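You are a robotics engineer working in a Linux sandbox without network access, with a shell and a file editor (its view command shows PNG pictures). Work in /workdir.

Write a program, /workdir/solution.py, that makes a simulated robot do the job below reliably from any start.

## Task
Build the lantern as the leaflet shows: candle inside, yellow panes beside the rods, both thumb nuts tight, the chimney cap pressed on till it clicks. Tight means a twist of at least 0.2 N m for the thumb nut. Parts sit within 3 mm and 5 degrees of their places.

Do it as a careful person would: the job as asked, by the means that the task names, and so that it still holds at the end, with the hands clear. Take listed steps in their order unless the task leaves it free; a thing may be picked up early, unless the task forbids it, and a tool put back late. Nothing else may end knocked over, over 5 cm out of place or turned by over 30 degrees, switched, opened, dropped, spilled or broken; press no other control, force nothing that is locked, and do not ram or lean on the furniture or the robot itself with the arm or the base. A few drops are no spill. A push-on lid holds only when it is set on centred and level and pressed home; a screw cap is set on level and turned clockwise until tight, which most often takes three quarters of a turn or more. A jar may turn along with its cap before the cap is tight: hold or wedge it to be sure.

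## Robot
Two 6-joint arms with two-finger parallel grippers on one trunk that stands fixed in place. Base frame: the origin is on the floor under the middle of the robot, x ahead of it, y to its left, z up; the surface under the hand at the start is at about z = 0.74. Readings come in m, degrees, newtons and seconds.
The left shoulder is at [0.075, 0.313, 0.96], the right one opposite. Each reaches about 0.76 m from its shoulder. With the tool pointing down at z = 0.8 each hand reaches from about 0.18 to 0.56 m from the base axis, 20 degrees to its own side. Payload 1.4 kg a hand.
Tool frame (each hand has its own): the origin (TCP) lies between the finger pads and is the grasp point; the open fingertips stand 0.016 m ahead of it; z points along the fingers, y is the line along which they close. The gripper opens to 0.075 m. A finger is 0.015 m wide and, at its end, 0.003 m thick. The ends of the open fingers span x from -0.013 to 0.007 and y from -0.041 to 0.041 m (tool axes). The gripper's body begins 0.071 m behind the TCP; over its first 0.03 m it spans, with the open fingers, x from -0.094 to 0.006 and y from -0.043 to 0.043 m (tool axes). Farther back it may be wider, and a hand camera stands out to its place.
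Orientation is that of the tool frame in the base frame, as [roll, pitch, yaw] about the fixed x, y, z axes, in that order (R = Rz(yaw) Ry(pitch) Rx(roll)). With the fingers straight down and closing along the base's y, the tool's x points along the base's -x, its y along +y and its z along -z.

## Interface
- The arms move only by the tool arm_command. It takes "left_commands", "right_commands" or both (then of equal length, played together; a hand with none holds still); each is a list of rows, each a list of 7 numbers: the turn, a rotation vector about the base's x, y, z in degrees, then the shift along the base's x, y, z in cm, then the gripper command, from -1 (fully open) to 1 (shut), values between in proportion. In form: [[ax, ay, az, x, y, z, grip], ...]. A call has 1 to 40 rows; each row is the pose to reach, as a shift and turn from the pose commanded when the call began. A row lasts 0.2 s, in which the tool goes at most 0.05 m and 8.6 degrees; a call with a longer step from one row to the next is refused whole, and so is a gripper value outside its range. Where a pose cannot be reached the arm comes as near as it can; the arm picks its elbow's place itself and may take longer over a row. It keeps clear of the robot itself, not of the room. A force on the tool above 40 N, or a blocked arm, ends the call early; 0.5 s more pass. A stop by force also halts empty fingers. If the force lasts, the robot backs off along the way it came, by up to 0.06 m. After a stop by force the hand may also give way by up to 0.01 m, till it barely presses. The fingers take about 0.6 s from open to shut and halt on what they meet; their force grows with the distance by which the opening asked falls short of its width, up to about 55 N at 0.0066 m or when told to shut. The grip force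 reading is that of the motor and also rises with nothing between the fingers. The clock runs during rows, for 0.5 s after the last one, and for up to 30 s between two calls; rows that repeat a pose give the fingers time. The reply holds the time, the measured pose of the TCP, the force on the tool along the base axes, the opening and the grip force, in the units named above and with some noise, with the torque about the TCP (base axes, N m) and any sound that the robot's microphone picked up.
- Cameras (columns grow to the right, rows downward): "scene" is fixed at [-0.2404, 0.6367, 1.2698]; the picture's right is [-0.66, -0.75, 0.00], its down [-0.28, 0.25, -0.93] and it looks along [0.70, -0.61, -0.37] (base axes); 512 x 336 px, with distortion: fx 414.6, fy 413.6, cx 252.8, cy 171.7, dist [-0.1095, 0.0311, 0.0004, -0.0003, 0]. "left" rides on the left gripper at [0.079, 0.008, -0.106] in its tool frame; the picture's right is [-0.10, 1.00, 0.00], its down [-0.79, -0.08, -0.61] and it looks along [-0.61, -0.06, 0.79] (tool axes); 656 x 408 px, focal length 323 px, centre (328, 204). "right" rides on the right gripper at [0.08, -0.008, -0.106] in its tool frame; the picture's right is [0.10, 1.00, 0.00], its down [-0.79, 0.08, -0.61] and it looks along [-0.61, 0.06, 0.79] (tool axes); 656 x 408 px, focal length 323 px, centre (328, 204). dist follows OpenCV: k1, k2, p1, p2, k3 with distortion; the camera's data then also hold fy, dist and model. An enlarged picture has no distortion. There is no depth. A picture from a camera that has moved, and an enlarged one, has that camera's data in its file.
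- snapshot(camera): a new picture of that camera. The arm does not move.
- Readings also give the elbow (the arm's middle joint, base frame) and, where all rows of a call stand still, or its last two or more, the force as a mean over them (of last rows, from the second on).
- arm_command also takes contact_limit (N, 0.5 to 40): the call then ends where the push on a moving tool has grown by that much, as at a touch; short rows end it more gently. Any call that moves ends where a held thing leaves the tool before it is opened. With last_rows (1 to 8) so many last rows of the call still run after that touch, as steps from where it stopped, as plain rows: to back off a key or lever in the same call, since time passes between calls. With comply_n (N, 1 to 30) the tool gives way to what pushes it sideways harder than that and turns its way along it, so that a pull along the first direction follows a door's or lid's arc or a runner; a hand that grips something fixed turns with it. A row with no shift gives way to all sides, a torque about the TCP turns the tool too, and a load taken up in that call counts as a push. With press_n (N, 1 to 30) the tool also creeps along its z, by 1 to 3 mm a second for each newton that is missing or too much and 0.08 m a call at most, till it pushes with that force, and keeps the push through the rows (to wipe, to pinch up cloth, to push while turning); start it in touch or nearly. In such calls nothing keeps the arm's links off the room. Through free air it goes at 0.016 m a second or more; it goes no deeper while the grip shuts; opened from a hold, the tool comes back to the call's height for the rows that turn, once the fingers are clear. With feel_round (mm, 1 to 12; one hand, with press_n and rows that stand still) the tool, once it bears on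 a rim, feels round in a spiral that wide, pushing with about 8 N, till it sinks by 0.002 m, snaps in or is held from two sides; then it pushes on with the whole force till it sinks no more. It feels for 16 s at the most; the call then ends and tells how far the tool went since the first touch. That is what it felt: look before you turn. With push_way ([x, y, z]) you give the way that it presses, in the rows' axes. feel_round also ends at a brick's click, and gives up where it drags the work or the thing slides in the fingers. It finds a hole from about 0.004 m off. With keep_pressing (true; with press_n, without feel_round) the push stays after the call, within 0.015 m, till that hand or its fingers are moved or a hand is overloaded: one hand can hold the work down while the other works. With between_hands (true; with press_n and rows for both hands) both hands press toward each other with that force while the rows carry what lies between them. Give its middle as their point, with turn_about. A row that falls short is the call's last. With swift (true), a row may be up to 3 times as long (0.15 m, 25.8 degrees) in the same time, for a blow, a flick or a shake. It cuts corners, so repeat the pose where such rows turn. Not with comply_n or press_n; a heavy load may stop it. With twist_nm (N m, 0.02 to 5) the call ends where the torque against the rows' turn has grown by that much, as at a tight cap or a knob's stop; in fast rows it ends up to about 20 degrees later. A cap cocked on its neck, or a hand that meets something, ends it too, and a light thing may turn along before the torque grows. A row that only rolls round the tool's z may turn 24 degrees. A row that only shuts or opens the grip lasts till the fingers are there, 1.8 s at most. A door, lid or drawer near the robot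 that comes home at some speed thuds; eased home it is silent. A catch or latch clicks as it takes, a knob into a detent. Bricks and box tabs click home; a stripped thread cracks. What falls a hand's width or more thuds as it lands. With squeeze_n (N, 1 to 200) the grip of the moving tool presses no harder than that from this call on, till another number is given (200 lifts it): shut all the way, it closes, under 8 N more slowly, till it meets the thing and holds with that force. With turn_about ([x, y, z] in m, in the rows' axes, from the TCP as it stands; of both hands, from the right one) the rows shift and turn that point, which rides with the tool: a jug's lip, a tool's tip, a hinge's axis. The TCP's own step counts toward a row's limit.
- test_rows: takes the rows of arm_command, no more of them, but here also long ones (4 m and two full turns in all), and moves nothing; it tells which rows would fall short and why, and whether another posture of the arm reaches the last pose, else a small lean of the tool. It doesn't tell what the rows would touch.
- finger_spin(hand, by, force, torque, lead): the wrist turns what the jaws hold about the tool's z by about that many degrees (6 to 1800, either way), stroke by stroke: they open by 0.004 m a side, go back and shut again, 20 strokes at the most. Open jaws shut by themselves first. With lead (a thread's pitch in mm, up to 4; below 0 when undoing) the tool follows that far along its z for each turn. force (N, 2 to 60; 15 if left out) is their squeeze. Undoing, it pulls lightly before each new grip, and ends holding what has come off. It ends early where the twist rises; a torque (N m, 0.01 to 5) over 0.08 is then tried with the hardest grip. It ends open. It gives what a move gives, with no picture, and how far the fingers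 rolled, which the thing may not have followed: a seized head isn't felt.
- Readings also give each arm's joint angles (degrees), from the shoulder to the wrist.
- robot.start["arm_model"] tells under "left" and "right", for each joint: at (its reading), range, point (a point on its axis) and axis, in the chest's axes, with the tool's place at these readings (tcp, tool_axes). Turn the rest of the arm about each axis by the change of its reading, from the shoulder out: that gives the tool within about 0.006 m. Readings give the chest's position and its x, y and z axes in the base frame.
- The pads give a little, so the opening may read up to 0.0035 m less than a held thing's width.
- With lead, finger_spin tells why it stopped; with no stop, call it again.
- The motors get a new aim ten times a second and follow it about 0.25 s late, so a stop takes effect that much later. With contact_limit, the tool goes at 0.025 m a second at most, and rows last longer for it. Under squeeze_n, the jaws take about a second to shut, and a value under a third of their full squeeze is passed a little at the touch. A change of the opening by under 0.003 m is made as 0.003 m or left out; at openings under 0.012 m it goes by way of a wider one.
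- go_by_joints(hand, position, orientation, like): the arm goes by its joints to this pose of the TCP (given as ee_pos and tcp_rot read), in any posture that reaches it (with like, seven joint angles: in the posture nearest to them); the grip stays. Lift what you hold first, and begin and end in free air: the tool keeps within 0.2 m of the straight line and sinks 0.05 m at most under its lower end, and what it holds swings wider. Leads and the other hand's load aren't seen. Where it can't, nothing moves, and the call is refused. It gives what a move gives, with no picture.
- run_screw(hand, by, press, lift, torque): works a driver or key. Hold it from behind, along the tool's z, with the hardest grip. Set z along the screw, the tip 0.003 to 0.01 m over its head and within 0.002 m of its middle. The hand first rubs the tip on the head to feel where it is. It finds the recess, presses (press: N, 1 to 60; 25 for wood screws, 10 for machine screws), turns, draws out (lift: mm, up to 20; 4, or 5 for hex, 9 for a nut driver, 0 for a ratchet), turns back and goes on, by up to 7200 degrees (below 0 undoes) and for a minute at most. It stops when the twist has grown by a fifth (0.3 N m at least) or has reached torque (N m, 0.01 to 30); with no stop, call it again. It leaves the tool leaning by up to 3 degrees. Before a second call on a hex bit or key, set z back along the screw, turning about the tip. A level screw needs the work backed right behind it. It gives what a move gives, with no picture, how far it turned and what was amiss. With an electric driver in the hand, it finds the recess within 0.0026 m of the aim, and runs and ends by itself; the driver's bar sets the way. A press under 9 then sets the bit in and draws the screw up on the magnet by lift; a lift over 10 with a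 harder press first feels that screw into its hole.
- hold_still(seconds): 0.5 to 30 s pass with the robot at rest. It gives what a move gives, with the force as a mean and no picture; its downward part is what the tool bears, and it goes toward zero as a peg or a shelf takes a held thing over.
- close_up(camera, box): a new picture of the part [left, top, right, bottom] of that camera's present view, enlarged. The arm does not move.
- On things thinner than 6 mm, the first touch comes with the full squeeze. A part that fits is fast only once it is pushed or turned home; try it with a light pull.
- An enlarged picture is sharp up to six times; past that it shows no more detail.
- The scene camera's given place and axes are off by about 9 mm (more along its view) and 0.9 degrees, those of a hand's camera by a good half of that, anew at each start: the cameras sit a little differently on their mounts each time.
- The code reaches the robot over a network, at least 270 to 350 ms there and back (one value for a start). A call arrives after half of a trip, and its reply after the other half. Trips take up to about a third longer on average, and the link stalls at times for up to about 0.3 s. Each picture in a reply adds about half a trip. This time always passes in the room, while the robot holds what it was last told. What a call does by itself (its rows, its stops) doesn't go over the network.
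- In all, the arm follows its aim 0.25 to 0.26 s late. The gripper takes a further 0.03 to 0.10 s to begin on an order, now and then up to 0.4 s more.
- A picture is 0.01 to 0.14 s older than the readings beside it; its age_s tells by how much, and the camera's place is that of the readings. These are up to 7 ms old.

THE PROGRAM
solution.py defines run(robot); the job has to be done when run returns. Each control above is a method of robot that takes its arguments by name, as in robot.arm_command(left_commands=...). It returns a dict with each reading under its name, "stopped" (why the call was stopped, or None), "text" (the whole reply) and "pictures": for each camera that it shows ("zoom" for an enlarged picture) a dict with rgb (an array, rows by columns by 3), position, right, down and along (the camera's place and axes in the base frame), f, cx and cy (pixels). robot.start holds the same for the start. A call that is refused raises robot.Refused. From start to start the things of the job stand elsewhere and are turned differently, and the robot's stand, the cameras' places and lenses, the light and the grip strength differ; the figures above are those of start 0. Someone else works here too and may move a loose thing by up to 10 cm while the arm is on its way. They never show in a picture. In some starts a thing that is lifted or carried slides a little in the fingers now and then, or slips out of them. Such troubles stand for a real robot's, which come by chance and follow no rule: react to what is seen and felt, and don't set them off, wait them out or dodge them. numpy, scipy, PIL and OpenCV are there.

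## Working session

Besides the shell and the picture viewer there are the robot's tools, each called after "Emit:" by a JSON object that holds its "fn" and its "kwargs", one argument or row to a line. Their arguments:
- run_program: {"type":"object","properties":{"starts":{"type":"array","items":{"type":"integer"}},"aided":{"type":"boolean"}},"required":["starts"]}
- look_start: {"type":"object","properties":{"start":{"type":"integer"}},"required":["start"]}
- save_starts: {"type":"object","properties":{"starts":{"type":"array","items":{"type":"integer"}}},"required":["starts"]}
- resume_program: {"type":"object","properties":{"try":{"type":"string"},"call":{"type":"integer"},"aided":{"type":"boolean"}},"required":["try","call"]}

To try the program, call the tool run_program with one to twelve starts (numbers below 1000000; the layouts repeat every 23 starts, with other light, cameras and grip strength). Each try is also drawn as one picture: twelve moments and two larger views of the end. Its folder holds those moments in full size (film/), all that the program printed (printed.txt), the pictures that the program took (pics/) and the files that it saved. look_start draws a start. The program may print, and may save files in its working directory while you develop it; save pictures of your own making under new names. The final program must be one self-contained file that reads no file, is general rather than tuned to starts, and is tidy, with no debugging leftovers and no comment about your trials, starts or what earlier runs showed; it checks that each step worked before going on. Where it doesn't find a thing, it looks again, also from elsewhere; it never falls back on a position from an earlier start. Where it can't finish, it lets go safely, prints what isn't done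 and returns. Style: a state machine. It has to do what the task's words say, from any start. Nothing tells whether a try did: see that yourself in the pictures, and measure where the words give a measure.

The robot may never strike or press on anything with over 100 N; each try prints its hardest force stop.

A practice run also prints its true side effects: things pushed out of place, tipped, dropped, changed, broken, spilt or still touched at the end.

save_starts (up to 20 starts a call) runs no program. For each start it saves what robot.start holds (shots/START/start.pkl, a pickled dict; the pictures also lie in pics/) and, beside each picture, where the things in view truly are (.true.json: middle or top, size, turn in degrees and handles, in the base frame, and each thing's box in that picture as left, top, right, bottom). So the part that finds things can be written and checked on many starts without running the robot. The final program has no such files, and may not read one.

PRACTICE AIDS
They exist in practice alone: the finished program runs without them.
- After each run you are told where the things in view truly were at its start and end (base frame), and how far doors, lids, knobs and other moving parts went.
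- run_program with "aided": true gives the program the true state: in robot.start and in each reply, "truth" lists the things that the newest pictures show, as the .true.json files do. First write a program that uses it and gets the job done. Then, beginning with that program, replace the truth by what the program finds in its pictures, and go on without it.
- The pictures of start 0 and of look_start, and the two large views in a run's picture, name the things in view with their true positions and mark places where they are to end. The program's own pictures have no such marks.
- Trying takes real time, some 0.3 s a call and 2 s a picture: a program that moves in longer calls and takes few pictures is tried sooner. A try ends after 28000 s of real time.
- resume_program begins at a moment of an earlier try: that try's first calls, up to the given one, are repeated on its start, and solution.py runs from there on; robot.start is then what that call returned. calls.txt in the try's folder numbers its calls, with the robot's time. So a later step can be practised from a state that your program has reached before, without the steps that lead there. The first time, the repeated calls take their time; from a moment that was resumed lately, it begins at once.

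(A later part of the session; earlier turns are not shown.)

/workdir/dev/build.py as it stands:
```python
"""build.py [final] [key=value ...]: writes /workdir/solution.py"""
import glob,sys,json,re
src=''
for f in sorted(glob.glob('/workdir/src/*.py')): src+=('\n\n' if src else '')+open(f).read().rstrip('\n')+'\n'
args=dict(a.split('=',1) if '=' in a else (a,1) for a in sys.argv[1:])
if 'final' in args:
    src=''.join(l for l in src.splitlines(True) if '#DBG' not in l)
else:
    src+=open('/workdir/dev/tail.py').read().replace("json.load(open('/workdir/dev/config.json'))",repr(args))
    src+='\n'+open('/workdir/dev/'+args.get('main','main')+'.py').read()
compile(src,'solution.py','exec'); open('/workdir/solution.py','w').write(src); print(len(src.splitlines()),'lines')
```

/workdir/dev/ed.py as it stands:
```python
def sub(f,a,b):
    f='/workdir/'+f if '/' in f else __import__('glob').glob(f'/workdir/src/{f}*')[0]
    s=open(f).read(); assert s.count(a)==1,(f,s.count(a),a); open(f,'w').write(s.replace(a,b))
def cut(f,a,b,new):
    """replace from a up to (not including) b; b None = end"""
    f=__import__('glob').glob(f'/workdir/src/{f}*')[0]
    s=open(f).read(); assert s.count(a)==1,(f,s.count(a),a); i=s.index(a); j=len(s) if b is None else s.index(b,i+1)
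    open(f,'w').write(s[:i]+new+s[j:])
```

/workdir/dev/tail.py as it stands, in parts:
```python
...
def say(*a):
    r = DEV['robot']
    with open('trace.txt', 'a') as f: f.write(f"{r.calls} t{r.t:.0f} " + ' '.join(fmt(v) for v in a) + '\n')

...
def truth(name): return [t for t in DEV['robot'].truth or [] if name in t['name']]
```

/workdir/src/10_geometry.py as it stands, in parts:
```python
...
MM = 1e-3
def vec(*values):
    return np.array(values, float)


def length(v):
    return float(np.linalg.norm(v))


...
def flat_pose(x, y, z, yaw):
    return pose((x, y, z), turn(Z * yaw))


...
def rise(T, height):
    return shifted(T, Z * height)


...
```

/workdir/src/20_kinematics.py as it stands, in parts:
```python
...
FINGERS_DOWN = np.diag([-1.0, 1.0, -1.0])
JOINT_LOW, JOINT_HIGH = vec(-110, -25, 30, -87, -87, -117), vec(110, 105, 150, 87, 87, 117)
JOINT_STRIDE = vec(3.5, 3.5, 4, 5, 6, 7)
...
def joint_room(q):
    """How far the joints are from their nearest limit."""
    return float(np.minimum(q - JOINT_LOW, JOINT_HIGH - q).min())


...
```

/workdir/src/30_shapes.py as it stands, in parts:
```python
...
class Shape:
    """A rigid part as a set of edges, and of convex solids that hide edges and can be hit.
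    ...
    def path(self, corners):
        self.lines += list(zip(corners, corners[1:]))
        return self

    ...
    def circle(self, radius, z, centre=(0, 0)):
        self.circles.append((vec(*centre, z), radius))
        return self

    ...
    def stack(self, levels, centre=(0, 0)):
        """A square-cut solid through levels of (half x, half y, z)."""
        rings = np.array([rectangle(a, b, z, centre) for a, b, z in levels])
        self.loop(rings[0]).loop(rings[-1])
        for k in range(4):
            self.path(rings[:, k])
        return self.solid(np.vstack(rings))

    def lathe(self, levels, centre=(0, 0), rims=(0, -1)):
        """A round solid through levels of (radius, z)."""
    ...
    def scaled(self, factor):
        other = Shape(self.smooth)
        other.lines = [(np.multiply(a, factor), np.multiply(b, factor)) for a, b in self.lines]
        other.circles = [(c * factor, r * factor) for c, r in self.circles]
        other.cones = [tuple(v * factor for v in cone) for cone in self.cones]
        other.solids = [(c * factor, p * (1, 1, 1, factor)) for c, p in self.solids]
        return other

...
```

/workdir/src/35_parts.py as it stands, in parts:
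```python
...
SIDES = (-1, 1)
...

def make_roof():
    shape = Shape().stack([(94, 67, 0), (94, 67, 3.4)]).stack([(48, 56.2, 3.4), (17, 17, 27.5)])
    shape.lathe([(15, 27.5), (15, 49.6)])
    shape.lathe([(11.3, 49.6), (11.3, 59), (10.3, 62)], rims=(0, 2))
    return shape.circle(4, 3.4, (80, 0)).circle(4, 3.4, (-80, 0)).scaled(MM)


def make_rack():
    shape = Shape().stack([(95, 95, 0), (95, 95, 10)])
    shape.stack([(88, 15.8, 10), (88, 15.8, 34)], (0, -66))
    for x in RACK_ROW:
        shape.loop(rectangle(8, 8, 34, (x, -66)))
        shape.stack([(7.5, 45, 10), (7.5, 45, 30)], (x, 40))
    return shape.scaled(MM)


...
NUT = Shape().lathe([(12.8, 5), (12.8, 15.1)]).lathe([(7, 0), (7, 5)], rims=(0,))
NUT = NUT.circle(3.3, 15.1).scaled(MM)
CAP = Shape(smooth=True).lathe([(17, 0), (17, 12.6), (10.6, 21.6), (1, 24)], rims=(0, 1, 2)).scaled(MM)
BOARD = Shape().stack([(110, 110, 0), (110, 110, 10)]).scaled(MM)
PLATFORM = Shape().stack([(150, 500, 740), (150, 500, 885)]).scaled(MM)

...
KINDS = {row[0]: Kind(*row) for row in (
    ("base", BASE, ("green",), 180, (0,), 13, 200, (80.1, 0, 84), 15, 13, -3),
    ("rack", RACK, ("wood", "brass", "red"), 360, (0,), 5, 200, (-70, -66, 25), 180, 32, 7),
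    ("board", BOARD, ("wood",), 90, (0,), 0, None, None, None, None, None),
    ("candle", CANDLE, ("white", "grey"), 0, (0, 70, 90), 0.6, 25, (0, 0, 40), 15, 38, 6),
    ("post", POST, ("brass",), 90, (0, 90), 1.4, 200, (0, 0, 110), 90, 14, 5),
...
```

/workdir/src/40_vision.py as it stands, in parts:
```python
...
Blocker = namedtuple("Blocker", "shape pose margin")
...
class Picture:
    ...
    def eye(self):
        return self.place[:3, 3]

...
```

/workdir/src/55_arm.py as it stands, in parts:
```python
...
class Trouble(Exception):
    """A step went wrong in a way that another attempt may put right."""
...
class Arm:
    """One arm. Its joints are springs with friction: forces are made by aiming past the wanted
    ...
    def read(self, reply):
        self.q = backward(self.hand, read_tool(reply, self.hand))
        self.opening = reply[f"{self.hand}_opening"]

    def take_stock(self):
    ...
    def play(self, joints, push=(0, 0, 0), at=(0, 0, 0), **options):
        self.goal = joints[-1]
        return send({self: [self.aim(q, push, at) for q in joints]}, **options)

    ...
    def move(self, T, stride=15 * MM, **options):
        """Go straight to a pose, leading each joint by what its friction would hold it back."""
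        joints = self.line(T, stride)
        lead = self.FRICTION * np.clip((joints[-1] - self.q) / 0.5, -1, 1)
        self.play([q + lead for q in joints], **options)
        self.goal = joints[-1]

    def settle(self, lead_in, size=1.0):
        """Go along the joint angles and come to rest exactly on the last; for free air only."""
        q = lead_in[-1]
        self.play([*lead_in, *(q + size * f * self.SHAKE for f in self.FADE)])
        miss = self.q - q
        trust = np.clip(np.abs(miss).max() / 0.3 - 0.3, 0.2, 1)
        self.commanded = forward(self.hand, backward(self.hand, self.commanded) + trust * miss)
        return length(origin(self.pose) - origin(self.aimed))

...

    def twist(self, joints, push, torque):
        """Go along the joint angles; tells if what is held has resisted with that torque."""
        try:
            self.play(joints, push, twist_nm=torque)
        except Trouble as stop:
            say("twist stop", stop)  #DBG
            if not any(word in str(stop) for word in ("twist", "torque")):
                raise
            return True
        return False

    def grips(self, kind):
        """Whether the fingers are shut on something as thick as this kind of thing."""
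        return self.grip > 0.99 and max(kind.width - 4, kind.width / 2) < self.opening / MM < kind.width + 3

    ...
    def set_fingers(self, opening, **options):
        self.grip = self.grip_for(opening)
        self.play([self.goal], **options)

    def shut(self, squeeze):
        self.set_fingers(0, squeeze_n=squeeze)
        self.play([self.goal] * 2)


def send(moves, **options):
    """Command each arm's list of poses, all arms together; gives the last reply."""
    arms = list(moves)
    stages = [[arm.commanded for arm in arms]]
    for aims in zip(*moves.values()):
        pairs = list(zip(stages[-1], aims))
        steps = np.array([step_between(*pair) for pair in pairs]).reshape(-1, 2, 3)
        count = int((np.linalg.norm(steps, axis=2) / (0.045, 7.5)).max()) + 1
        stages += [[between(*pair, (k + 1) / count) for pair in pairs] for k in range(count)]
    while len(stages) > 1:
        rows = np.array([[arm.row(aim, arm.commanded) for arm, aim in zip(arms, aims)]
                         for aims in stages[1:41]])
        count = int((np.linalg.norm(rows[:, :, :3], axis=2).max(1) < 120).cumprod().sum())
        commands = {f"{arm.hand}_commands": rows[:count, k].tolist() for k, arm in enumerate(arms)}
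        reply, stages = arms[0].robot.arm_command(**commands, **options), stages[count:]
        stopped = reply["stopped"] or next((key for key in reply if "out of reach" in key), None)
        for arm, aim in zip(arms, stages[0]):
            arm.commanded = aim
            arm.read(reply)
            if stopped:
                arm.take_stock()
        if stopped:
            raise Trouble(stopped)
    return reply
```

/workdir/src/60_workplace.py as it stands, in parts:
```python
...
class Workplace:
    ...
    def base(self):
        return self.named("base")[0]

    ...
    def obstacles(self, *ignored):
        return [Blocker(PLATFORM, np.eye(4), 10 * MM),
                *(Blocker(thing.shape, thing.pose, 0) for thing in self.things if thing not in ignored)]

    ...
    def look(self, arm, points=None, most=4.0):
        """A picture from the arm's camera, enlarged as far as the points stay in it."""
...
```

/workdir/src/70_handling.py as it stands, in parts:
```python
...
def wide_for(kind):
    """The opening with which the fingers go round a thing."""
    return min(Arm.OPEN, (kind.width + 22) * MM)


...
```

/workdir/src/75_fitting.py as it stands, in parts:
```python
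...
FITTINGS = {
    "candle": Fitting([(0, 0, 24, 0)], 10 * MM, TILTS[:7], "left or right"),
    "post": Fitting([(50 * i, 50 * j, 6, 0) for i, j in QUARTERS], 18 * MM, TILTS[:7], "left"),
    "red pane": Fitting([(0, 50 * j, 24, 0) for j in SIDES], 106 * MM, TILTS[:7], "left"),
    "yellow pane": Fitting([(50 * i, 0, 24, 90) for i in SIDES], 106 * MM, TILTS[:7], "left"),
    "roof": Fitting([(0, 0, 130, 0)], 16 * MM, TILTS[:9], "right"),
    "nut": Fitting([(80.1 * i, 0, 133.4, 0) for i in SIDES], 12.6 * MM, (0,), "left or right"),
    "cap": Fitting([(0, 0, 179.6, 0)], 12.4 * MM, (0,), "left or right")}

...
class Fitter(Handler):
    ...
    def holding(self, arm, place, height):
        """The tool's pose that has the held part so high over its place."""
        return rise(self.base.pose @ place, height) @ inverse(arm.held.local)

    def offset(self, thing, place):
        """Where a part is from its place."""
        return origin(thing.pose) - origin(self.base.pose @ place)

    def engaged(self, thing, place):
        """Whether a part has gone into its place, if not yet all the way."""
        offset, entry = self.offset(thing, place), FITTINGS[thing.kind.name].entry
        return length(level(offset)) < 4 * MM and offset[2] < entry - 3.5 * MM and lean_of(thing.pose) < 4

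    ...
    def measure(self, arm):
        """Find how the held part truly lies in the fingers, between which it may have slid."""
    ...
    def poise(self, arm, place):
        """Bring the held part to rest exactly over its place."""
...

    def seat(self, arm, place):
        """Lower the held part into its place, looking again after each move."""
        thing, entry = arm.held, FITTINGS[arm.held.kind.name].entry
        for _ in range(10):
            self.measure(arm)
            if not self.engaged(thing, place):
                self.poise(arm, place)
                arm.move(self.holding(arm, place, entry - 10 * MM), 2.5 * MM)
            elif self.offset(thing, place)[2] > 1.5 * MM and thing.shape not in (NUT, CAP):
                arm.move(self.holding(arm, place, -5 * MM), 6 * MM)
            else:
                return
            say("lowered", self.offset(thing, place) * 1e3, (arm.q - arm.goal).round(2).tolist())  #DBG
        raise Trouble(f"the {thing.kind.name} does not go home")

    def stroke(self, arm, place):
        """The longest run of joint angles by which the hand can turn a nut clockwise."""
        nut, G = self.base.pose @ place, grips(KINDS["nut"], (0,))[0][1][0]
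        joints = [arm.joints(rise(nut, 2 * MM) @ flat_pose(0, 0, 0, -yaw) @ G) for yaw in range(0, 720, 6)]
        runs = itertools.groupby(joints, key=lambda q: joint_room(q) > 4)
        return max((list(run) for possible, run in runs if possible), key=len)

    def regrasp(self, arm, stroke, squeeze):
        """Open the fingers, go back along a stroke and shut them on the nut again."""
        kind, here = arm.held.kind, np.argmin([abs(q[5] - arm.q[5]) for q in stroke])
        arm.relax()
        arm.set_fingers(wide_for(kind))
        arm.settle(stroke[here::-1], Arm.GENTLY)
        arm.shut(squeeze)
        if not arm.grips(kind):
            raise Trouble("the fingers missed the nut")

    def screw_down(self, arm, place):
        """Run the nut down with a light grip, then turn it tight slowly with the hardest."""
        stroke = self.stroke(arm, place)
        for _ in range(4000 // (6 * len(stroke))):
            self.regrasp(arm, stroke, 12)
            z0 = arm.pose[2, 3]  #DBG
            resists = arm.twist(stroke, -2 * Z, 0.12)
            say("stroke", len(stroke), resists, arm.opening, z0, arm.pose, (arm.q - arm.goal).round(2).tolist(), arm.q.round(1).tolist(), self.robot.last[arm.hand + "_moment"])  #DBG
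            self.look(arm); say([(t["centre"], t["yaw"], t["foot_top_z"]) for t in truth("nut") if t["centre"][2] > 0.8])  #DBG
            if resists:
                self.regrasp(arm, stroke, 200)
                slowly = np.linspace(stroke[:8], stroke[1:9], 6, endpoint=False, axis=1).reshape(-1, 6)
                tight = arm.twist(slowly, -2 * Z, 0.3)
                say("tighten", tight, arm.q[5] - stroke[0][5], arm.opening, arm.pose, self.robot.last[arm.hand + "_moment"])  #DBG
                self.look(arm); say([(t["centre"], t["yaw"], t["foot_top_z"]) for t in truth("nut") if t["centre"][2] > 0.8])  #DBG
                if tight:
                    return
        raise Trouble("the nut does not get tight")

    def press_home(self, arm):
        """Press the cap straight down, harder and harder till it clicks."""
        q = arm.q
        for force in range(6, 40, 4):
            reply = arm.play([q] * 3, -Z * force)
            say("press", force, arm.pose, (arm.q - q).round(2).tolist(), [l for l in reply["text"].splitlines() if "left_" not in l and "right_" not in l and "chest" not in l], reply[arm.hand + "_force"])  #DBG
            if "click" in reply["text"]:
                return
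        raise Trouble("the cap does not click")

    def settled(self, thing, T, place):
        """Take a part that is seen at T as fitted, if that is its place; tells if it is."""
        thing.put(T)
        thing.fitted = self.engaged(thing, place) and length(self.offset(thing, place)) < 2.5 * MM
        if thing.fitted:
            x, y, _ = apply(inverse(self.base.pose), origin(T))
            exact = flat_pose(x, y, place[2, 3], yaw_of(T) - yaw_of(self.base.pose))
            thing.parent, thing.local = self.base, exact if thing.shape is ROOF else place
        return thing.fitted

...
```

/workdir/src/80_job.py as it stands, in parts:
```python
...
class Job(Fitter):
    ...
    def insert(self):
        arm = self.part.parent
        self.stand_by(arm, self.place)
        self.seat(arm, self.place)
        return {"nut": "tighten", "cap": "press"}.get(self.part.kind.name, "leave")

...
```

```bash
cd /workdir && python3 - <<'E'
import sys; sys.path.insert(0,'/workdir/dev')
from ed import *
cut('35','def make_roof():','def make_rack','''def make_roof():
    shape = Shape().stack([(94, 67, 0), (94, 67, 4)]).stack([(48, 56.1, 4), (17, 17, 28.1)])
    shape.lathe([(15, 28.1), (15, 50.1)])
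    shape.lathe([(11.5, 50.1), (11.5, 59.5), (10.3, 62.6)], rims=(0, 2))
    return shape.circle(4, 4, (80, 0)).circle(4, 4, (-80, 0)).scaled(MM)


''')
sub('35','''PLATFORM = ''','''TRUNK = Shape().stack([(60, 120, 885), (60, 120, 1300)]).scaled(MM)
PLATFORM = ''')
sub('60','''        return [Blocker(PLATFORM, np.eye(4), 10 * MM),
''','''        return [Blocker(PLATFORM, np.eye(4), 10 * MM), Blocker(TRUNK, np.eye(4), 0),
''')
sub('20','vec(-110, -25, 30, -87, -87, -117), vec(110, 105','vec(-84, -25, 30, -87, -87, -117), vec(84, 105')
sub('75','[(0, 0, 130, 0)], 16 * MM','[(0, 0, 130.3, 0)], 15.7 * MM')
sub('75','[(80.1 * i, 0, 133.4, 0) for i in SIDES], 12.6 * MM','[(80.1 * i, 0, 134, 0) for i in SIDES], 12 * MM')
sub('75','[(0, 0, 179.6, 0)], 12.4 * MM','[(0, 0, 180.4, 0)], 12.4 * MM')
cut('75','    def seat(','    def stroke(','''    def seat(self, arm, place):
        """Lower the held part into its place as far as it goes lightly, looking after each move."""
        thing, entry = arm.held, FITTINGS[arm.held.kind.name].entry
        before, beyond = math.inf, 5 * MM
        for _ in range(8):
            self.measure(arm)
            height = self.offset(thing, place)[2]
            if not self.engaged(thing, place):
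                self.poise(arm, place)
                arm.move(self.holding(arm, place, entry - 10 * MM), 2.5 * MM)
            elif thing.shape in (NUT, CAP) or height < 1.5 * MM or before - 0.6 * MM < height < 3 * MM:
                return
            else:
                arm.move(self.holding(arm, place, -beyond), 6 * MM)
                before, beyond = height, beyond + 4 * MM
            say("lowered", self.offset(thing, place) * 1e3, (arm.q - arm.goal).round(2).tolist())  #DBG
        raise Trouble(f"the {thing.kind.name} does not go home")

''')
cut('75','    def stroke(','    def press_home(','''    def stroke(self, arm, place):
        """Joint angles, a degree apart, by which the hand can turn a nut clockwise."""
        nut, G = rise(self.base.pose @ place, 1.5 * MM), grips(KINDS["nut"], (0,))[0][1][0]
        joints = [arm.joints(nut @ flat_pose(0, 0, 0, -yaw) @ G) for yaw in range(720)]
        runs = itertools.groupby(joints, key=lambda q: joint_room(q) > 4)
        run = max((list(run) for possible, run in runs if possible), key=len, default=[])
        if len(run) < 45:
            raise Trouble(f"the {arm.hand} arm has no room to turn the nut")
        return run[max(0, len(run) - 169) // 2:][:169]

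    def regrasp(self, arm, stroke, squeeze):
        """Open the fingers, go back to the start of a stroke and shut them on the nut again."""
        kind, here = arm.held.kind, np.argmin([abs(q[5] - arm.q[5]) for q in stroke])
        arm.goal = arm.q
        arm.set_fingers(wide_for(kind))
        arm.settle(stroke[:here + 1:21][::-1], Arm.GENTLY, swift=True)
        arm.shut(squeeze)
        if not arm.grips(kind):
            raise Trouble("the fingers missed the nut")

    def screw_down(self, arm, place):
        """Run the nut down quickly with a grip that can slip, then turn it tight slowly."""
        kind, stroke = arm.held.kind, self.stroke(arm, place)
        for _ in range(3600 // len(stroke)):
            self.regrasp(arm, stroke, kind.squeeze)
            torque = arm.twist(stroke[::14], 0.15, swift=True)
            say("stroke", len(stroke), torque, arm.opening, arm.pose, (arm.q - arm.goal).round(2).tolist(), arm.q.round(1).tolist())  #DBG
            if torque > 0.2 or not arm.grips(kind) or abs(arm.q[5] - stroke[-1][5]) > 20:
                self.regrasp(arm, stroke, 200)
                torque = arm.twist(stroke[:40], 0.3)
                say("tighten", torque, arm.q[5] - stroke[0][5], arm.opening, arm.pose)  #DBG
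                self.look(arm); say([(t["centre"], t["yaw"], t["foot_top_z"]) for t in truth("nut") if t["centre"][2] > 0.8])  #DBG
                if torque > 0.3 or abs(arm.q[5] - stroke[39][5]) > 5:
                    return
        raise Trouble("the nut does not get tight")

''')
cut('55','    def twist(','    def grips(','''    def twist(self, joints, torque, **options):
        """Turn what is held clockwise along the joint angles, bearing lightly on it, till its
        resistance has grown by the torque; gives the torque that is then felt."""
        try:
            self.play(joints, -2 * Z, twist_nm=torque, **options)
        except Trouble as stop:
            say("twist stop", stop)  #DBG
        return self.moment[2]

''')
sub('55','''        self.opening = reply[f"{self.hand}_opening"]
''','''        self.opening, self.moment = reply[f"{self.hand}_opening"], reply[f"{self.hand}_moment"]
''')
sub('55','def settle(self, lead_in, size=1.0):','def settle(self, lead_in, size=1.0, **options):')
sub('55','for f in self.FADE)])','for f in self.FADE)], **options)')
sub('55','''    arms = list(moves)
''','''    arms, longest = list(moves), vec(0.045, 7.5) * (3 if options.get("swift") else 1)
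''')
sub('55','/ (0.045, 7.5)).max()','/ longest).max()')
sub('55','.max(1) < 120)','.max(1) < 175)')
sub('75','''        thing.fitted = self.engaged(thing, place) and length(self.offset(thing, place)) < 2.5 * MM
''','''        thing.fitted = self.engaged(thing, place) and length(self.offset(thing, place)) < 3.2 * MM
''')
E
python3 dev/build.py skip=candle,post,red_pane,yellow_pane setbacks=3
```

```text
2338 lines
```

Emit:
{"fn": "run_program", "kwargs": {
  "starts": [2,0],
  "aided": true
}}

```text
start 2: the program ran to its end; ended at 844 s after 334 calls; force stops 0; side effects: lamp cowl is still touched; picture: runs/027_start2/film.png
truly, at the start (base frame, m): lantern base middle [0.494, 0.018, 0.813], turned -111.0 degrees; grooved post middle [0.603, 0.204, 0.812], turned -81.0 degrees; grooved post middle [0.557, 0.197, 0.812], turned -81.0 degrees; grooved post middle [0.512, 0.189, 0.812], turned -81.0 degrees; grooved post middle [0.466, 0.182, 0.812], turned -81.0 degrees; red glass pane middle [0.584, 0.308, 0.802], turned -81.0 degrees; red glass pane middle [0.539, 0.301, 0.802], turned -81.0 degrees; yellow glass pane middle [0.497, 0.294, 0.802], turned -81.0 degrees; yellow glass pane middle [0.451, 0.287, 0.802], turned -81.0 degrees; pillar candle middle [0.415, -0.225, 0.77], turned 141.0 degrees; lantern roof middle [0.646, -0.326, 0.781], turned 176.0 degrees; thumb nut middle [0.501, -0.243, 0.757], turned 38.0 degrees; thumb nut middle [0.485, -0.287, 0.757], turned 90.0 degrees; chimney cap middle [0.494, -0.414, 0.752], turned 11.0 degrees; teal t-shirt middle [0.503, 0.539, 0.772], its own corners (two of the hem, then the upper outer ends) [[0.424, 0.535, 0.741], [0.496, 0.543, 0.741], [0.552, 0.441, 0.741],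 [0.448, 0.616, 0.741]], the middle of its top edge [0.587, 0.517, 0.745], 20% lying open; square parts board middle [0.56, -0.26, 0.745], turned -90.0 degrees
truly, at the end (base frame, m): lantern base middle [0.268, -0.012, 0.813], turned -100.0 degrees; grooved post middle [0.603, 0.204, 0.812], turned -81.0 degrees; grooved post middle [0.557, 0.197, 0.812], turned -81.0 degrees; grooved post middle [0.512, 0.189, 0.812], turned -81.0 degrees; grooved post middle [0.466, 0.182, 0.812], turned -81.0 degrees; red glass pane middle [0.584, 0.308, 0.802], turned -81.0 degrees; red glass pane middle [0.539, 0.301, 0.802], turned -81.0 degrees; yellow glass pane middle [0.497, 0.294, 0.802], turned -81.0 degrees; yellow glass pane middle [0.451, 0.287, 0.802], turned -81.0 degrees; pillar candle middle [0.415, -0.225, 0.77], turned 141.0 degrees; lantern roof middle [0.269, -0.011, 0.901], turned -100.0 degrees; thumb nut middle [0.254, -0.09, 0.882], turned 38.0 degrees; thumb nut middle [0.282, 0.067, 0.882], turned 147.0 degrees; chimney cap middle [0.275, -0.017, 0.989], turned 110.0 degrees; pane stand middle [0.524, 0.258, 0.757], turned -81.0 degrees; square parts board middle [0.56, -0.26, 0.745], turned -90.0 degrees

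start 0: the program ran to its end; ended at 624 s after 266 calls; force stops 1, the hardest at 40 N; side effects: none; picture: runs/027_start0/film.png
truly, at the start (base frame, m): lantern base middle [0.486, 0.076, 0.813], turned -106.0 degrees; grooved post middle [0.591, 0.258, 0.812], turned -90.0 degrees; grooved post middle [0.545, 0.258, 0.812], turned -90.0 degrees; grooved post middle [0.499, 0.258, 0.812], turned -90.0 degrees; grooved post middle [0.453, 0.258, 0.812], turned -90.0 degrees; red glass pane middle [0.589, 0.364, 0.802], turned -90.0 degrees; red glass pane middle [0.543, 0.364, 0.802], turned -90.0 degrees; yellow glass pane middle [0.5, 0.364, 0.802], turned -90.0 degrees; yellow glass pane middle [0.454, 0.364, 0.802], turned -90.0 degrees; pillar candle middle [0.371, -0.104, 0.77], turned -67.0 degrees; lantern roof middle [0.603, -0.239, 0.781], turned -95.0 degrees; thumb nut middle [0.39, -0.193, 0.747], turned 150.0 degrees; thumb nut middle [0.491, -0.257, 0.757], turned 85.0 degrees; chimney cap middle [0.479, -0.353, 0.757], turned 7.0 degrees; teal t-shirt middle [0.503, 0.589, 0.772], its own corners (two of the hem, then the upper outer ends) [[0.424, 0.585, 0.741], [0.496, 0.593, 0.741], [0.552, 0.491, 0.741], [0.448, 0.666, 0.741]], the middle of its top edge [0.587, 0.567, 0.745], 20% lying open; square parts board middle [0.568, -0.236, 0.745], turned -95.0 degrees
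truly, at the end (base frame, m): lantern base middle [0.251, -0.058, 0.834], turned 132.0 degrees; grooved post middle [0.591, 0.258, 0.812], turned -90.0 degrees; grooved post middle [0.545, 0.258, 0.812], turned -90.0 degrees; grooved post middle [0.499, 0.258, 0.812], turned -90.0 degrees; grooved post middle [0.453, 0.258, 0.812], turned -90.0 degrees; red glass pane middle [0.589, 0.364, 0.802], turned -90.0 degrees; red glass pane middle [0.543, 0.364, 0.802], turned -90.0 degrees; yellow glass pane middle [0.5, 0.364, 0.802], turned -90.0 degrees; yellow glass pane middle [0.454, 0.364, 0.802], turned -90.0 degrees; pillar candle middle [0.406, -0.204, 0.77], turned -3.0 degrees; lantern roof middle [0.192, 0.008, 0.834], turned 134.0 degrees; thumb nut middle [0.205, -0.007, 0.915], turned 42.0 degrees; thumb nut middle [0.487, -0.254, 0.757], turned 78.0 degrees; chimney cap middle [0.479, -0.353, 0.757], turned 7.0 degrees; striped cloth middle [0.477, -0.515, 0.761], its own corners [[0.583, -0.501, 0.753], [0.55, -0.593, 0.741], [0.472, -0.566, 0.788], [0.414, -0.419, 0.741]], 25% lying open; square parts board middle [0.568, -0.236, 0.745], turned -95.0 degrees
```

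```bash
cd /workdir; W=200 ./s 027 'fetch roof' | grep -v 'poised\|n 0 '
```

```text
## /workdir/runs/027_start0
70 t159 ===== fetch roof
72 t168 refresh roof share 0.92 n 569 [[607.4 -243. 751.4] yaw 85.0 lean 0.3] [-3.7 1.5 -0.44 0.03 0.07 -0.2 ]
75 t175 shut 0.02 [2.16 -0.41 1.07 0.12 0.38 0.1 ]
78 t184 TROUBLE insert stopped in row 5 (right hand): the held thing left the tool; the commanded pose is now the measured one
78 t184 ===== recover 
81 t188 ===== find 
83 t193 large roof share 0.93 n 215 [[581.6 -175. 752.9] yaw 91.6 lean 0.2]
83 t193 ===== fetch roof
85 t202 refresh roof share 0.93 n 567 [[582. -177.4 751.7] yaw 91.4 lean 0.2] [-2.43 -0.36 -1.23 -0.05 -0.02 -0.19]
88 t209 shut 0.02 [-0.19 0.05 -0.11 -0.19 -0.06 0.06]
93 t218 observe roof share 0.96 n 958 [[279.4 -20. 894.2] yaw 79.8 lean 1.5] [0.14 0.49 -2.64 0.37 0.37 0.17] vs truth [0.1 0.7 0.4] tilt 2 
97 t233 lowered [0.34 -0.34 4.66] [-0.01, 0.15, 0.05, -0.09, -0.09, 0.08]
99 t233 observe roof share 0.97 n 1048 [[282.3 -17.3 875.9] yaw 79.8 lean 0.1] [0.19 1.03 0.13 -0.09 -0.26 0.09] vs truth [0.3 -0.1 1.2] tilt 0 
100 t236 lowered [-0.42 -0.30 -0.51] [0.05, -0.55, -0.32, 0.64, -0.04, 0.03]
102 t236 observe roof share 0.97 n 1044 [[282.3 -17.5 870.6] yaw 79.8 lean 0.1] [-0.01 0.29 0.36 0.03 0.05 0.09] vs truth [0.3 -0.4 0.9] tilt 0 
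107 t243 observe roof share 0.93 n 1203 [[282.6 -17.3 870.7] yaw 79.7 lean 0.1] [-0.1 0.37 0.38 -0.06 -0.08 0.03] vs truth [0.6 -0.1 1. ] tilt 0 
107 t243 ===== fetch nut
109 t251 refresh nut share 0.92 n 137 [[394.4 -194.2 741. ] yaw 0.0 lean 0.1] [-0.06 -0.08 -1.16 -0.04 0.08 0.02]
112 t259 shut 0.02 [-1.34 0.2 -0.68 0.06 -0.08 0.17]
117 t270 observe nut share 0.99 n 73 [[297.9 61.5 902.4] yaw -40.7 lean 1.0] [0.26 0.46 -1.58 -0.22 0.29 0. ] vs truth [0.1 0.7 -0. ] tilt 1 
119 t276 lowered [1.15 0.72 5.61] [-0.05, -0.09, -0.7, 0.56, -0.06, -0.19]
121 t276 observe nut share 0.99 n 73 [[297.4 61.7 879.9] yaw -40.5 lean 0.3] [-0.57 -0.29 -0.07 -0.04 0.33 0. ] vs truth [0.5 -0.1 -0.5] tilt 0 
121 t276 ===== tighten 
127 t298 stroke 169 0.12 0.02 [[299.6 60.5 894.4] yaw 154.0 lean 179.1] [0.03, 0.2, -0.23, 0.01, -0.94, 0.21] [52.9, 36.8, 74.4, 64.8, -0.2, -78.2]
132 t310 stroke 169 0.12 0.02 [[298.8 60.5 895.5] yaw 154.0 lean 179.2] [0.05, -0.21, 0.21, -0.28, -0.77, 0.28] [52.9, 36.4, 74.9, 64.5, -0.0, -78.1]
137 t324 stroke 169 0.13 0.02 [[297.1 61.5 894.8] yaw 154.3 lean 179.3] [0.28, -0.05, 0.11, -0.23, -0.69, 0.34] [53.2, 36.6, 74.8, 64.5, 0.0, -78.0]
142 t336 stroke 169 0.12 0.02 [[298.2 61.1 895.4] yaw 154.3 lean 178.8] [0.26, -0.5, 0.64, -0.79, -1.0, 0.3] [53.1, 36.1, 75.3, 64.0, -0.3, -78.1]
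147 t349 stroke 169 0.14 0.02 [[298. 61.2 894.4] yaw 154.1 lean 179.5] [0.08, 0.03, 0.11, -0.26, -0.5, 0.33] [53.0, 36.7, 74.8, 64.5, 0.2, -78.1]
152 t362 stroke 169 0.12 0.02 [[296.9 61.7 894.7] yaw 154.2 lean 179.3] [0.3, 0.25, -0.34, 0.23, -0.66, 0.22] [53.2, 36.9, 74.3, 65.0, 0.1, -78.2]
157 t375 stroke 169 0.11 0.02 [[298.8 60.8 895. ] yaw 154.5 lean 179.0] [0.17, 0.19, -0.36, 0.14, -1.01, 0.57] [53.1, 36.8, 74.3, 64.9, -0.3, -77.8]
162 t387 stroke 169 0.13 0.02 [[298. 61.1 898.4] yaw 154.2 lean 179.2] [0.15, 0.39, -1.4, 1.35, -0.7, 0.36] [53.0, 37.0, 73.3, 66.1, 0.0, -78.0]
167 t400 stroke 169 0.11 0.02 [[297.8 61.7 895.6] yaw 154.3 lean 179.5] [0.14, 0.53, -0.97, 0.72, -0.47, 0.47] [53.0, 37.2, 73.7, 65.5, 0.3, -77.9]
172 t412 stroke 169 -0.06 0.02 [[298.2 60.5 894.6] yaw 154.0 lean 179.0] [0.22, -0.02, 0.06, -0.08, -1.05, 0.02] [53.1, 36.6, 74.7, 64.7, -0.3, -78.4]
177 t424 stroke 169 0.15 0.02 [[297.3 61.9 897. ] yaw 154.5 lean 179.3] [0.27, 0.34, -1.0, 0.81, -0.64, 0.54] [53.2, 37.0, 73.7, 65.6, 0.1, -77.8]
182 t437 stroke 169 0.05 0.02 [[298.1 60.8 896.7] yaw 154.1 lean 179.2] [0.15, -0.18, -0.13, 0.12, -0.79, 0.28] [53.0, 36.5, 74.5, 64.9, -0.1, -78.1]
187 t449 stroke 169 0.1 0.02 [[298.2 61.2 896.7] yaw 154.2 lean 178.8] [0.27, -0.44, 0.24, -0.35, -1.03, 0.18] [53.2, 36.2, 74.9, 64.4, -0.3, -78.2]
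192 t462 twist stop stopped in row 11 (right hand): the held thing left the tool; the commanded pose is now the measured one
192 t462 stroke 169 0.02 0 [[318.1 63.5 892.5] yaw -175.3 lean 175.6] [0.0, 0.0, 0.0, 0.0, 0.0, 0.0] [53.5, 42.8, 64.3, 66.2, -2.7, -48.0]
197 t480 tighten 0.5 -33.71 0.02 [[296.4 65.6 893.8] yaw -73.4 lean 179.9]
198 t480 [([0.29, 0.06, 0.88], 86.0, [0.87, 0.88])]
202 t498 TROUBLE tighten stopped in row 19 (right hand): the held thing left the tool; the commanded pose is now the measured one
202 t498 ===== recover 
205 t502 ===== find 
210 t514 seen_at nut share 0.16 n 295 [[293.9 38.6 883.2] yaw 79.5 lean 0.5] [-23.09 -0.87 9.17 -0.11 -0.48 -0.17] 0
222 t538 identify nut share 0.01 n 210 [[204.5 221.8 740.8] yaw -0.0 lean 0.0] [(np.float64(0.03), 'nut', 0), (np.float64(0.0), 'nut', 23), (np.float64(0.0), 'nut', 25), (np.float64(0.0), 'nut', 52), 
229 t556 TROUBLE find stopped in row 4 (right hand): the force on the tool passed its limit at 40 N (the readings are from after the stop); the commanded pose is now the measured one
229 t556 ===== recover 
229 t556 ===== find 
238 t572 TROUBLE find left hand out of reach, approached as far as the arm can
238 t572 ===== recover 
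238 t572 ===== find 
250 t592 identify nut share 0.02 n 192 [[208.8 246.1 744.8] yaw 0.0 lean 0.1] [(np.float64(0.03), 'nut', 0), (np.float64(0.0), 'nut', 22), (np.float64(0.0), 'nut', 22), (np.float64(0.0), 'nut', 52), (
258 t606 identify nut share 0.04 n 233 [[373.9 -343.4 741.8] yaw 0.0 lean 0.1] [(np.float64(0.03), 'nut', 0), (np.float64(0.0), 'nut', 24), (np.float64(0.0), 'nut', 21), (np.float64(0.0), 'nut', 49), 
266 t624 identify nut share 0.02 n 245 [[355.7 -361.5 730.5] yaw -0.0 lean 0.1] [(np.float64(0.03), 'nut', 0), (np.float64(0.0), 'nut', 21), (np.float64(0.0), 'nut', 20), (np.float64(0.0), 'nut', 53),
266 t624 TROUBLE find not to be seen: nut
266 t624 ===== recover 
266 t624 END
## /workdir/runs/027_start2
72 t169 ===== fetch roof
74 t177 refresh roof share 0.90 n 559 [[653. -324.4 749.1] yaw -3.5 lean 0.1] [-5.9 -1.38 -2.57 0.12 0.54 -0.12]
77 t185 shut 0.02 [-2.28 -0.89 -0.08 -0.07 -0.54 0.03]
82 t196 observe roof share 0.95 n 981 [[280.8 -28.6 890.4] yaw 79.9 lean 2.5] [-2.64 -1.82 -3.38 0.14 0.76 -0.17] vs truth [-0.5 1.2 0.7] tilt 2 
86 t210 lowered [-0.58 0.38 4.72] [0.2, 0.29, -0.15, 0.12, -0.1, 0.11]
88 t210 observe roof share 0.96 n 1013 [[282.6 -22.3 874.1] yaw 81.4 lean 0.2] [0.07 0.52 0.61 -0.03 -0.6 0.34] vs truth [-0.5 0.4 0.4] tilt 0 
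89 t213 lowered [-0.24 2.47 0.52] [0.16, -0.32, -0.85, 0.81, 0.23, 0.12]
91 t213 observe roof share 0.96 n 1030 [[283.7 -20.5 870.9] yaw 81.2 lean 0.0] [-0.6 -0.7 0.39 0.01 0.36 -0.08] vs truth [-0.4 0.4 1.2] tilt 0 
96 t220 observe roof share 0.93 n 1202 [[283.8 -20.7 870.8] yaw 81.2 lean 0.1] [1.23 -0.45 0.54 0.13 -0.01 0.29] vs truth [-0.3 0.2 1.1] tilt 0 
96 t220 ===== fetch nut
98 t231 refresh nut share 0.89 n 143 [[491.6 -286. 749.9] yaw -0.0 lean 0.3] [-1.95 -0.07 -0.8 0.02 -0.06 -0.03]
101 t238 shut 0.02 [0.39 -0.12 0.15 -0.05 -0.16 0.03]
106 t250 observe nut share 0.99 n 59 [[296.4 53.5 897. ] yaw 95.8 lean 0.4] [-0. -0.3 -0.64 0.17 -0.04 -0. ] vs truth [-1.4 0.4 0.5] tilt 1 
108 t257 lowered [0.78 -0.52 11.28] [0.09, -0.23, -1.65, 1.9, -0.57, -0.14]
110 t257 observe nut share 0.97 n 57 [[296.5 55.9 886.3] yaw 95.9 lean 0.6] [0.19 0.42 0.41 0.06 -0.04 0. ] vs truth [-1.4 -0.1 -0.1] tilt 1 
113 t265 lowered [-0.84 1.15 6.78 ] [0.02, -0.13, -0.93, 0.92, 0.31, 0.0]
115 t265 observe nut share 1.00 n 56 [[295.5 57.2 880.3] yaw 95.9 lean 0.3] [-0.12 -0.09 -0.29 -0.17 0.39 -0. ] vs truth [-1.3 0.2 -0.1] tilt 0 
115 t265 ===== tighten 
121 t285 stroke 169 0.11 0.02 [[293.5 58.4 895.5] yaw 159.6 lean 179.9] [0.34, 0.16, -0.25, 0.14, 0.05, 0.41] [53.5, 35.6, 75.7, 63.9, 0.6, -77.3]
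126 t299 stroke 169 0.11 0.02 [[295.1 57.9 895.1] yaw 159.3 lean 179.7] [0.1, 0.45, -0.62, 0.43, 0.1, 0.34] [53.2, 35.9, 75.3, 64.2, 0.6, -77.4]
131 t312 stroke 169 0.12 0.02 [[295.2 57.4 895.7] yaw 159.4 lean 179.9] [0.12, 0.22, -0.4, 0.31, -0.07, 0.44] [53.3, 35.7, 75.5, 64.0, 0.5, -77.3]
136 t324 stroke 169 0.09 0.02 [[295.1 57.3 893.8] yaw 159.4 lean 179.7] [0.16, 0.32, -0.16, 0.03, -0.19, 0.4] [53.3, 35.8, 75.8, 63.8, 0.3, -77.3]
141 t338 stroke 169 0.04 0.02 [[294.6 57.8 895.5] yaw 159.4 lean 179.9] [0.21, 0.21, -0.37, 0.28, -0.07, 0.35] [53.4, 35.7, 75.6, 64.0, 0.4, -77.3]
146 t351 stroke 169 0.13 0.02 [[295.1 57.8 895.8] yaw 159.6 lean 179.6] [0.27, 0.24, -0.53, 0.35, -0.35, 0.51] [53.4, 35.7, 75.4, 64.1, 0.2, -77.2]
151 t364 stroke 169 0.16 0.02 [[295.1 57.7 895.8] yaw 159.5 lean 179.6] [0.3, 0.1, -0.31, 0.15, -0.44, 0.39] [53.4, 35.6, 75.6, 63.9, 0.1, -77.3]
156 t378 stroke 169 0.11 0.02 [[295.9 57.4 895.3] yaw 159.4 lean 179.7] [0.12, 0.28, -0.47, 0.26, -0.26, 0.46] [53.3, 35.8, 75.5, 64.0, 0.3, -77.2]
161 t391 stroke 169 0.09 0.02 [[294.7 57.7 894.1] yaw 159.4 lean 179.8] [0.1, 0.11, 0.17, -0.31, 0.17, 0.44] [53.2, 35.6, 76.1, 63.4, 0.7, -77.3]
166 t405 stroke 169 0.1 0.02 [[294.2 58.3 894.6] yaw 159.3 lean 179.8] [0.19, 0.02, 0.19, -0.33, 0.18, 0.24] [53.3, 35.5, 76.1, 63.4, 0.7, -77.5]
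171 t418 stroke 169 0.11 0.02 [[296.4 57.3 897.3] yaw 159.4 lean 179.5] [0.14, 0.02, -0.53, 0.33, -0.51, 0.46] [53.3, 35.5, 75.4, 64.1, 0.0, -77.2]
176 t430 stroke 169 0.13 0.02 [[294.6 57.4 894.8] yaw 159.2 lean 179.8] [0.21, -0.0, 0.13, -0.13, -0.17, 0.15] [53.4, 35.5, 76.1, 63.6, 0.4, -77.5]
181 t445 stroke 169 0.14 0.02 [[295.5 57.6 895.9] yaw 159.1 lean 179.7] [0.1, -0.17, 0.15, -0.27, -0.1, 0.17] [53.2, 35.3, 76.1, 63.5, 0.4, -77.5]
186 t459 twist stop stopped in row 12 (right hand): the held thing left the tool; the commanded pose is now the measured one
186 t459 stroke 169 -0.03 0 [[313.5 57. 891.9] yaw 179.2 lean 176.5] [0.0, 0.0, 0.0, 0.0, 0.0, 0.0] [53.1, 39.2, 70.1, 63.4, -2.1, -57.3]
191 t477 tighten 0.56 -33.43 0.02 [[295.1 57.8 896. ] yaw -67.8 lean 179.3]
192 t477 [([0.29, 0.05, 0.88], 147.0, [0.87, 0.88])]
199 t490 observe nut share 0.97 n 146 [[295.4 57.4 874.2] yaw 95.8 lean 0.2] [0.3 0.17 0.18 0.23 -0.03 0. ] vs truth [-1.3 0.3 -0.3] tilt 0 
199 t490 ===== fetch nut
201 t499 refresh nut share 0.92 n 145 [[508.4 -241.5 749.3] yaw 0.0 lean 0.2] [-0.94 0.57 -0.2 0.14 0.08 0.01]
204 t506 shut 0.02 [-0.68 -0.32 -1. 0.08 -0.03 -0.19]
209 t526 observe nut share 0.97 n 48 [[270.6 -104. 899.8] yaw 35.8 lean 0.3] [0.53 -0.51 -0.35 0.1 -0.1 -0. ] vs truth [0.2 -0.1 0.4] tilt 0 
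211 t533 lowered [-0.48 -0.04 11.63] [0.02, -0.76, -1.37, 2.06, 0.01, -0.07]
213 t533 observe nut share 0.94 n 48 [[269. -102.2 886.4] yaw 35.8 lean 0.2] [-0.38 0.17 0.53 -0.08 0.06 -0. ] vs truth [0.6 -0.4 -0. ] tilt 0 
216 t541 lowered [0.02 0.37 6.82] [-0.06, -0.27, -0.82, 1.08, 0.15, 0.02]
218 t541 observe nut share 0.97 n 45 [[269.5 -100.7 880.4] yaw 35.8 lean 0.1] [0.21 0.46 -0.36 -0.07 0.01 0. ] vs truth [0.1 0.2 -0.1] tilt 0 
218 t541 ===== tighten 
224 t563 stroke 169 0.07 0.02 [[268.6 -99.8 894.5] yaw 146.4 lean 179.8] [0.32, 0.27, -0.06, -0.06, 0.02, 0.25] [38.2, 5.5, 118.1, 52.0, 0.3, -75.1]
229 t575 stroke 169 0.1 0.02 [[268.8 -100.2 894.5] yaw 146.6 lean 180.0] [0.26, 0.19, 0.02, -0.18, -0.03, 0.52] [38.1, 5.5, 118.2, 51.9, 0.3, -74.9]
234 t588 stroke 169 0.1 0.02 [[269.3 -100.4 893.9] yaw 146.6 lean 179.8] [0.2, 0.46, -0.13, -0.11, -0.08, 0.58] [38.0, 5.7, 118.0, 52.0, 0.2, -74.8]
239 t601 stroke 169 0.12 0.02 [[268.9 -100.2 894.7] yaw 146.4 lean 179.9] [0.24, 0.07, 0.1, -0.25, -0.02, 0.34] [38.1, 5.3, 118.3, 51.8, 0.3, -75.1]
244 t614 stroke 169 0.13 0.02 [[269.1 -100.8 894.5] yaw 146.3 lean 179.7] [0.22, 0.26, -0.07, 0.0, -0.2, 0.27] [38.1, 5.5, 118.1, 52.1, 0.1, -75.1]
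249 t628 stroke 169 0.11 0.02 [[269.3 -101. 894.7] yaw 146.6 lean 179.7] [0.22, 0.27, -0.14, 0.04, -0.27, 0.58] [38.1, 5.5, 118.0, 52.1, 0.0, -74.8]
254 t642 stroke 169 0.11 0.02 [[269.2 -100.3 895.1] yaw 146.5 lean 179.8] [0.3, 0.04, 0.01, -0.17, -0.21, 0.4] [38.1, 5.3, 118.2, 51.9, 0.1, -75.0]
259 t655 stroke 169 0.13 0.02 [[269.3 -100.4 894.6] yaw 146.6 lean 180.0] [0.17, 0.24, -0.06, -0.15, -0.02, 0.61] [38.0, 5.5, 118.1, 51.9, 0.3, -74.8]
264 t668 stroke 169 0.1 0.02 [[268.8 -100.5 894.5] yaw 146.6 lean 179.8] [0.25, 0.32, -0.12, 0.02, -0.08, 0.54] [38.1, 5.6, 118.0, 52.1, 0.2, -74.9]
269 t682 stroke 169 0.07 0.02 [[269.4 -100.8 895. ] yaw 146.4 lean 179.6] [0.22, -0.2, 0.27, -0.42, -0.26, 0.39] [38.1, 5.1, 118.4, 51.6, 0.1, -75.0]
274 t696 stroke 169 0.13 0.02 [[269. -100.4 895. ] yaw 146.6 lean 179.7] [0.25, 0.41, -0.35, 0.25, -0.11, 0.53] [38.1, 5.7, 117.8, 52.3, 0.2, -74.9]
279 t710 stroke 169 0.05 0.02 [[269.2 -100.3 894.6] yaw 146.6 lean 179.9] [0.14, 0.26, -0.07, -0.14, 0.07, 0.63] [38.0, 5.5, 118.1, 51.9, 0.4, -74.8]
284 t724 stroke 169 0.09 0.02 [[268.6 -100.4 895.1] yaw 146.8 lean 179.7] [0.44, -0.06, 0.1, -0.19, -0.29, 0.57] [38.3, 5.2, 118.3, 51.9, 0.0, -74.8]
289 t738 twist stop stopped in row 11 (right hand): the held thing left the tool; the commanded pose is now the measured one
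289 t738 stroke 169 -0.02 0 [[289.8 -97.3 892.8] yaw -178.1 lean 175.3] [0.0, 0.0, 0.0, 0.0, 0.0, 0.0] [40.3, 10.1, 112.5, 48.7, -2.2, -41.7]
294 t757 tighten 0.67 -31.84 0.02 [[268.8 -98.3 895.5] yaw -80.1 lean 179.8]
295 t757 [([0.26, -0.10, 0.88], 39.0, [0.87, 0.88]), ([0.29, 0.05, 0.88], 147.0, [0.87, 0.88])]
302 t769 observe nut share 0.96 n 119 [[269.3 -100.8 874.3] yaw 35.8 lean 0.1] [-0.14 0.29 0.29 0.12 0. -0. ] vs truth [1. 0.2 -0.2] tilt 0 
302 t769 ===== fetch cap
304 t778 refresh cap share 0.93 n 131 [[502.2 -413.5 741.7] yaw 0.1 lean 0.6] [-0.06 1.12 -0.15 0.13 -0.07 0.03]
307 t786 shut 0.03 [-0.74 -0.25 -0.23 -0.03 -0.27 -0.06]
312 t799 observe cap share 0.88 n 76 [[286.8 -19.8 948.3] yaw 95.5 lean 0.7] [1.21 -0.62 -1.7 -0.04 0.84 0. ] vs truth [0.4 0.2 1.3] tilt 2 
314 t806 lowered [0.83 1.46 6.52 ] [-0.02, -0.03, -0.94, 0.63, 0.04, 0.01]
316 t806 observe cap share 0.92 n 71 [[283. -21.1 926.8] yaw 95.8 lean 0.4] [0.42 0.58 -0.12 -0.24 -0. -0. ] vs truth [-0.4 0.8 0.8] tilt 2 
316 t806 ===== press 
317 t809 press 6 [[282.6 -21.8 946.8] yaw -84.2 lean 178.9] [0.02, 0.06, 0.11, -0.17, 0.18, -0.04] ['t: 808.8', "right joints allow a turn about the tool's z of: [160.0, -80.0]"] [-1.6, -1.3, 4.3]
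318 t810 press 10 [[282.1 -21.5 946.1] yaw -84.2 lean 178.9] [0.07, 0.12, 0.18, -0.24, 0.26, -0.09] ['t: 810.3', "right joints allow a turn about the tool's z of: [160.0, -80.0]"] [-0.7, -0.4, 7.6]
319 t812 press 14 [[281.6 -21.1 945.6] yaw -84.1 lean 178.9] [0.18, 0.26, 0.13, -0.19, 0.29, -0.09] ['t: 811.8', "right joints allow a turn about the tool's z of: [160.0, -80.0]"] [-0.7, -1.0, 12.1]
320 t813 press 18 [[281.6 -21. 944.8] yaw -84.1 lean 178.9] [0.14, 0.48, 0.01, -0.09, 0.4, -0.04] ['t: 813.2', "right joints allow a turn about the tool's z of: [160.0, -80.0]"] [1.1, 2.5, 17.3]
321 t815 press 22 [[281.5 -20.9 943.3] yaw -84.1 lean 178.9] [0.11, 0.7, 0.07, -0.18, 0.51, -0.01] ['t: 814.7', "right joints allow a turn about the tool's z of: [160.0, -80.0]"] [0.9, 1.4, 19.1]
322 t816 press 26 [[281.2 -21.2 939.2] yaw -84.1 lean 178.9] [0.11, 0.95, 0.68, -0.76, 0.56, 0.01] ['t: 816.1', "right joints allow a turn about the tool's z of: [160.0, -80.0]"] [-0.1, 2.1, 20.0]
323 t818 press 30 [[280.2 -22.5 936.9] yaw -84.1 lean 178.7] [0.11, 1.01, 1.16, -0.89, 0.64, 0.02] ['t: 817.6', "right joints allow a turn about the tool's z of: [160.0, -80.0]"] [-0.2, 2.4, 23.3]
324 t819 press 34 [[280.1 -22.2 935.1] yaw -84.1 lean 178.6] [0.12, 1.17, 1.36, -1.18, 0.73, 0.01] ['t: 819.0', "right joints allow a turn about the tool's z of: [160.0, -80.0]", 'heard: snap'] [0.6, 
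325 t821 press 38 [[278.4 -26. 912.4] yaw -84.3 lean 176.3] [0.17, 3.95, 3.08, -2.57, 0.52, -0.22] ['t: 820.7', "right joints allow a turn about the tool's z of: [160.0, -80.0]"] [3.8, 5.3, 19.2]
325 t821 TROUBLE press the cap does not click
325 t821 ===== recover 
326 t823 ===== find 
330 t827 observe cap share 0.37 n 73 [[286.9 -25.5 942.5] yaw 95.7 lean 0.9] [-5.55 -5.6 -5.27 0.32 -0.05 0. ] vs truth [-1.3 1.4 -34.5] tilt 4 
330 t827 TROUBLE insert the cap is not seen in the fingers
330 t827 ===== recover 
330 t827 ===== find 
332 t827 observe cap share 0.40 n 73 [[286.5 -25.4 943.4] yaw 95.7 lean 0.5] [-5.41 -4.99 -4.38 0.25 0.83 0. ] vs truth [-2.7 1.6 -33.6] tilt 3 
332 t827 TROUBLE insert the cap is not seen in the fingers
332 t827 ===== recover 
332 t827 ===== find 
334 t827 observe cap share 0.40 n 97 [[282.7 -46.1 957.1] yaw 95.6 lean 6.6] [-25.25 0.92 9.56 -0.22 -5.96 -0.02] vs truth [-6.4 -20.5 -20. ] tilt 3 
334 t827 TROUBLE insert the cap is not seen in the fingers
334 t827 ===== recover 
334 t827 END
```

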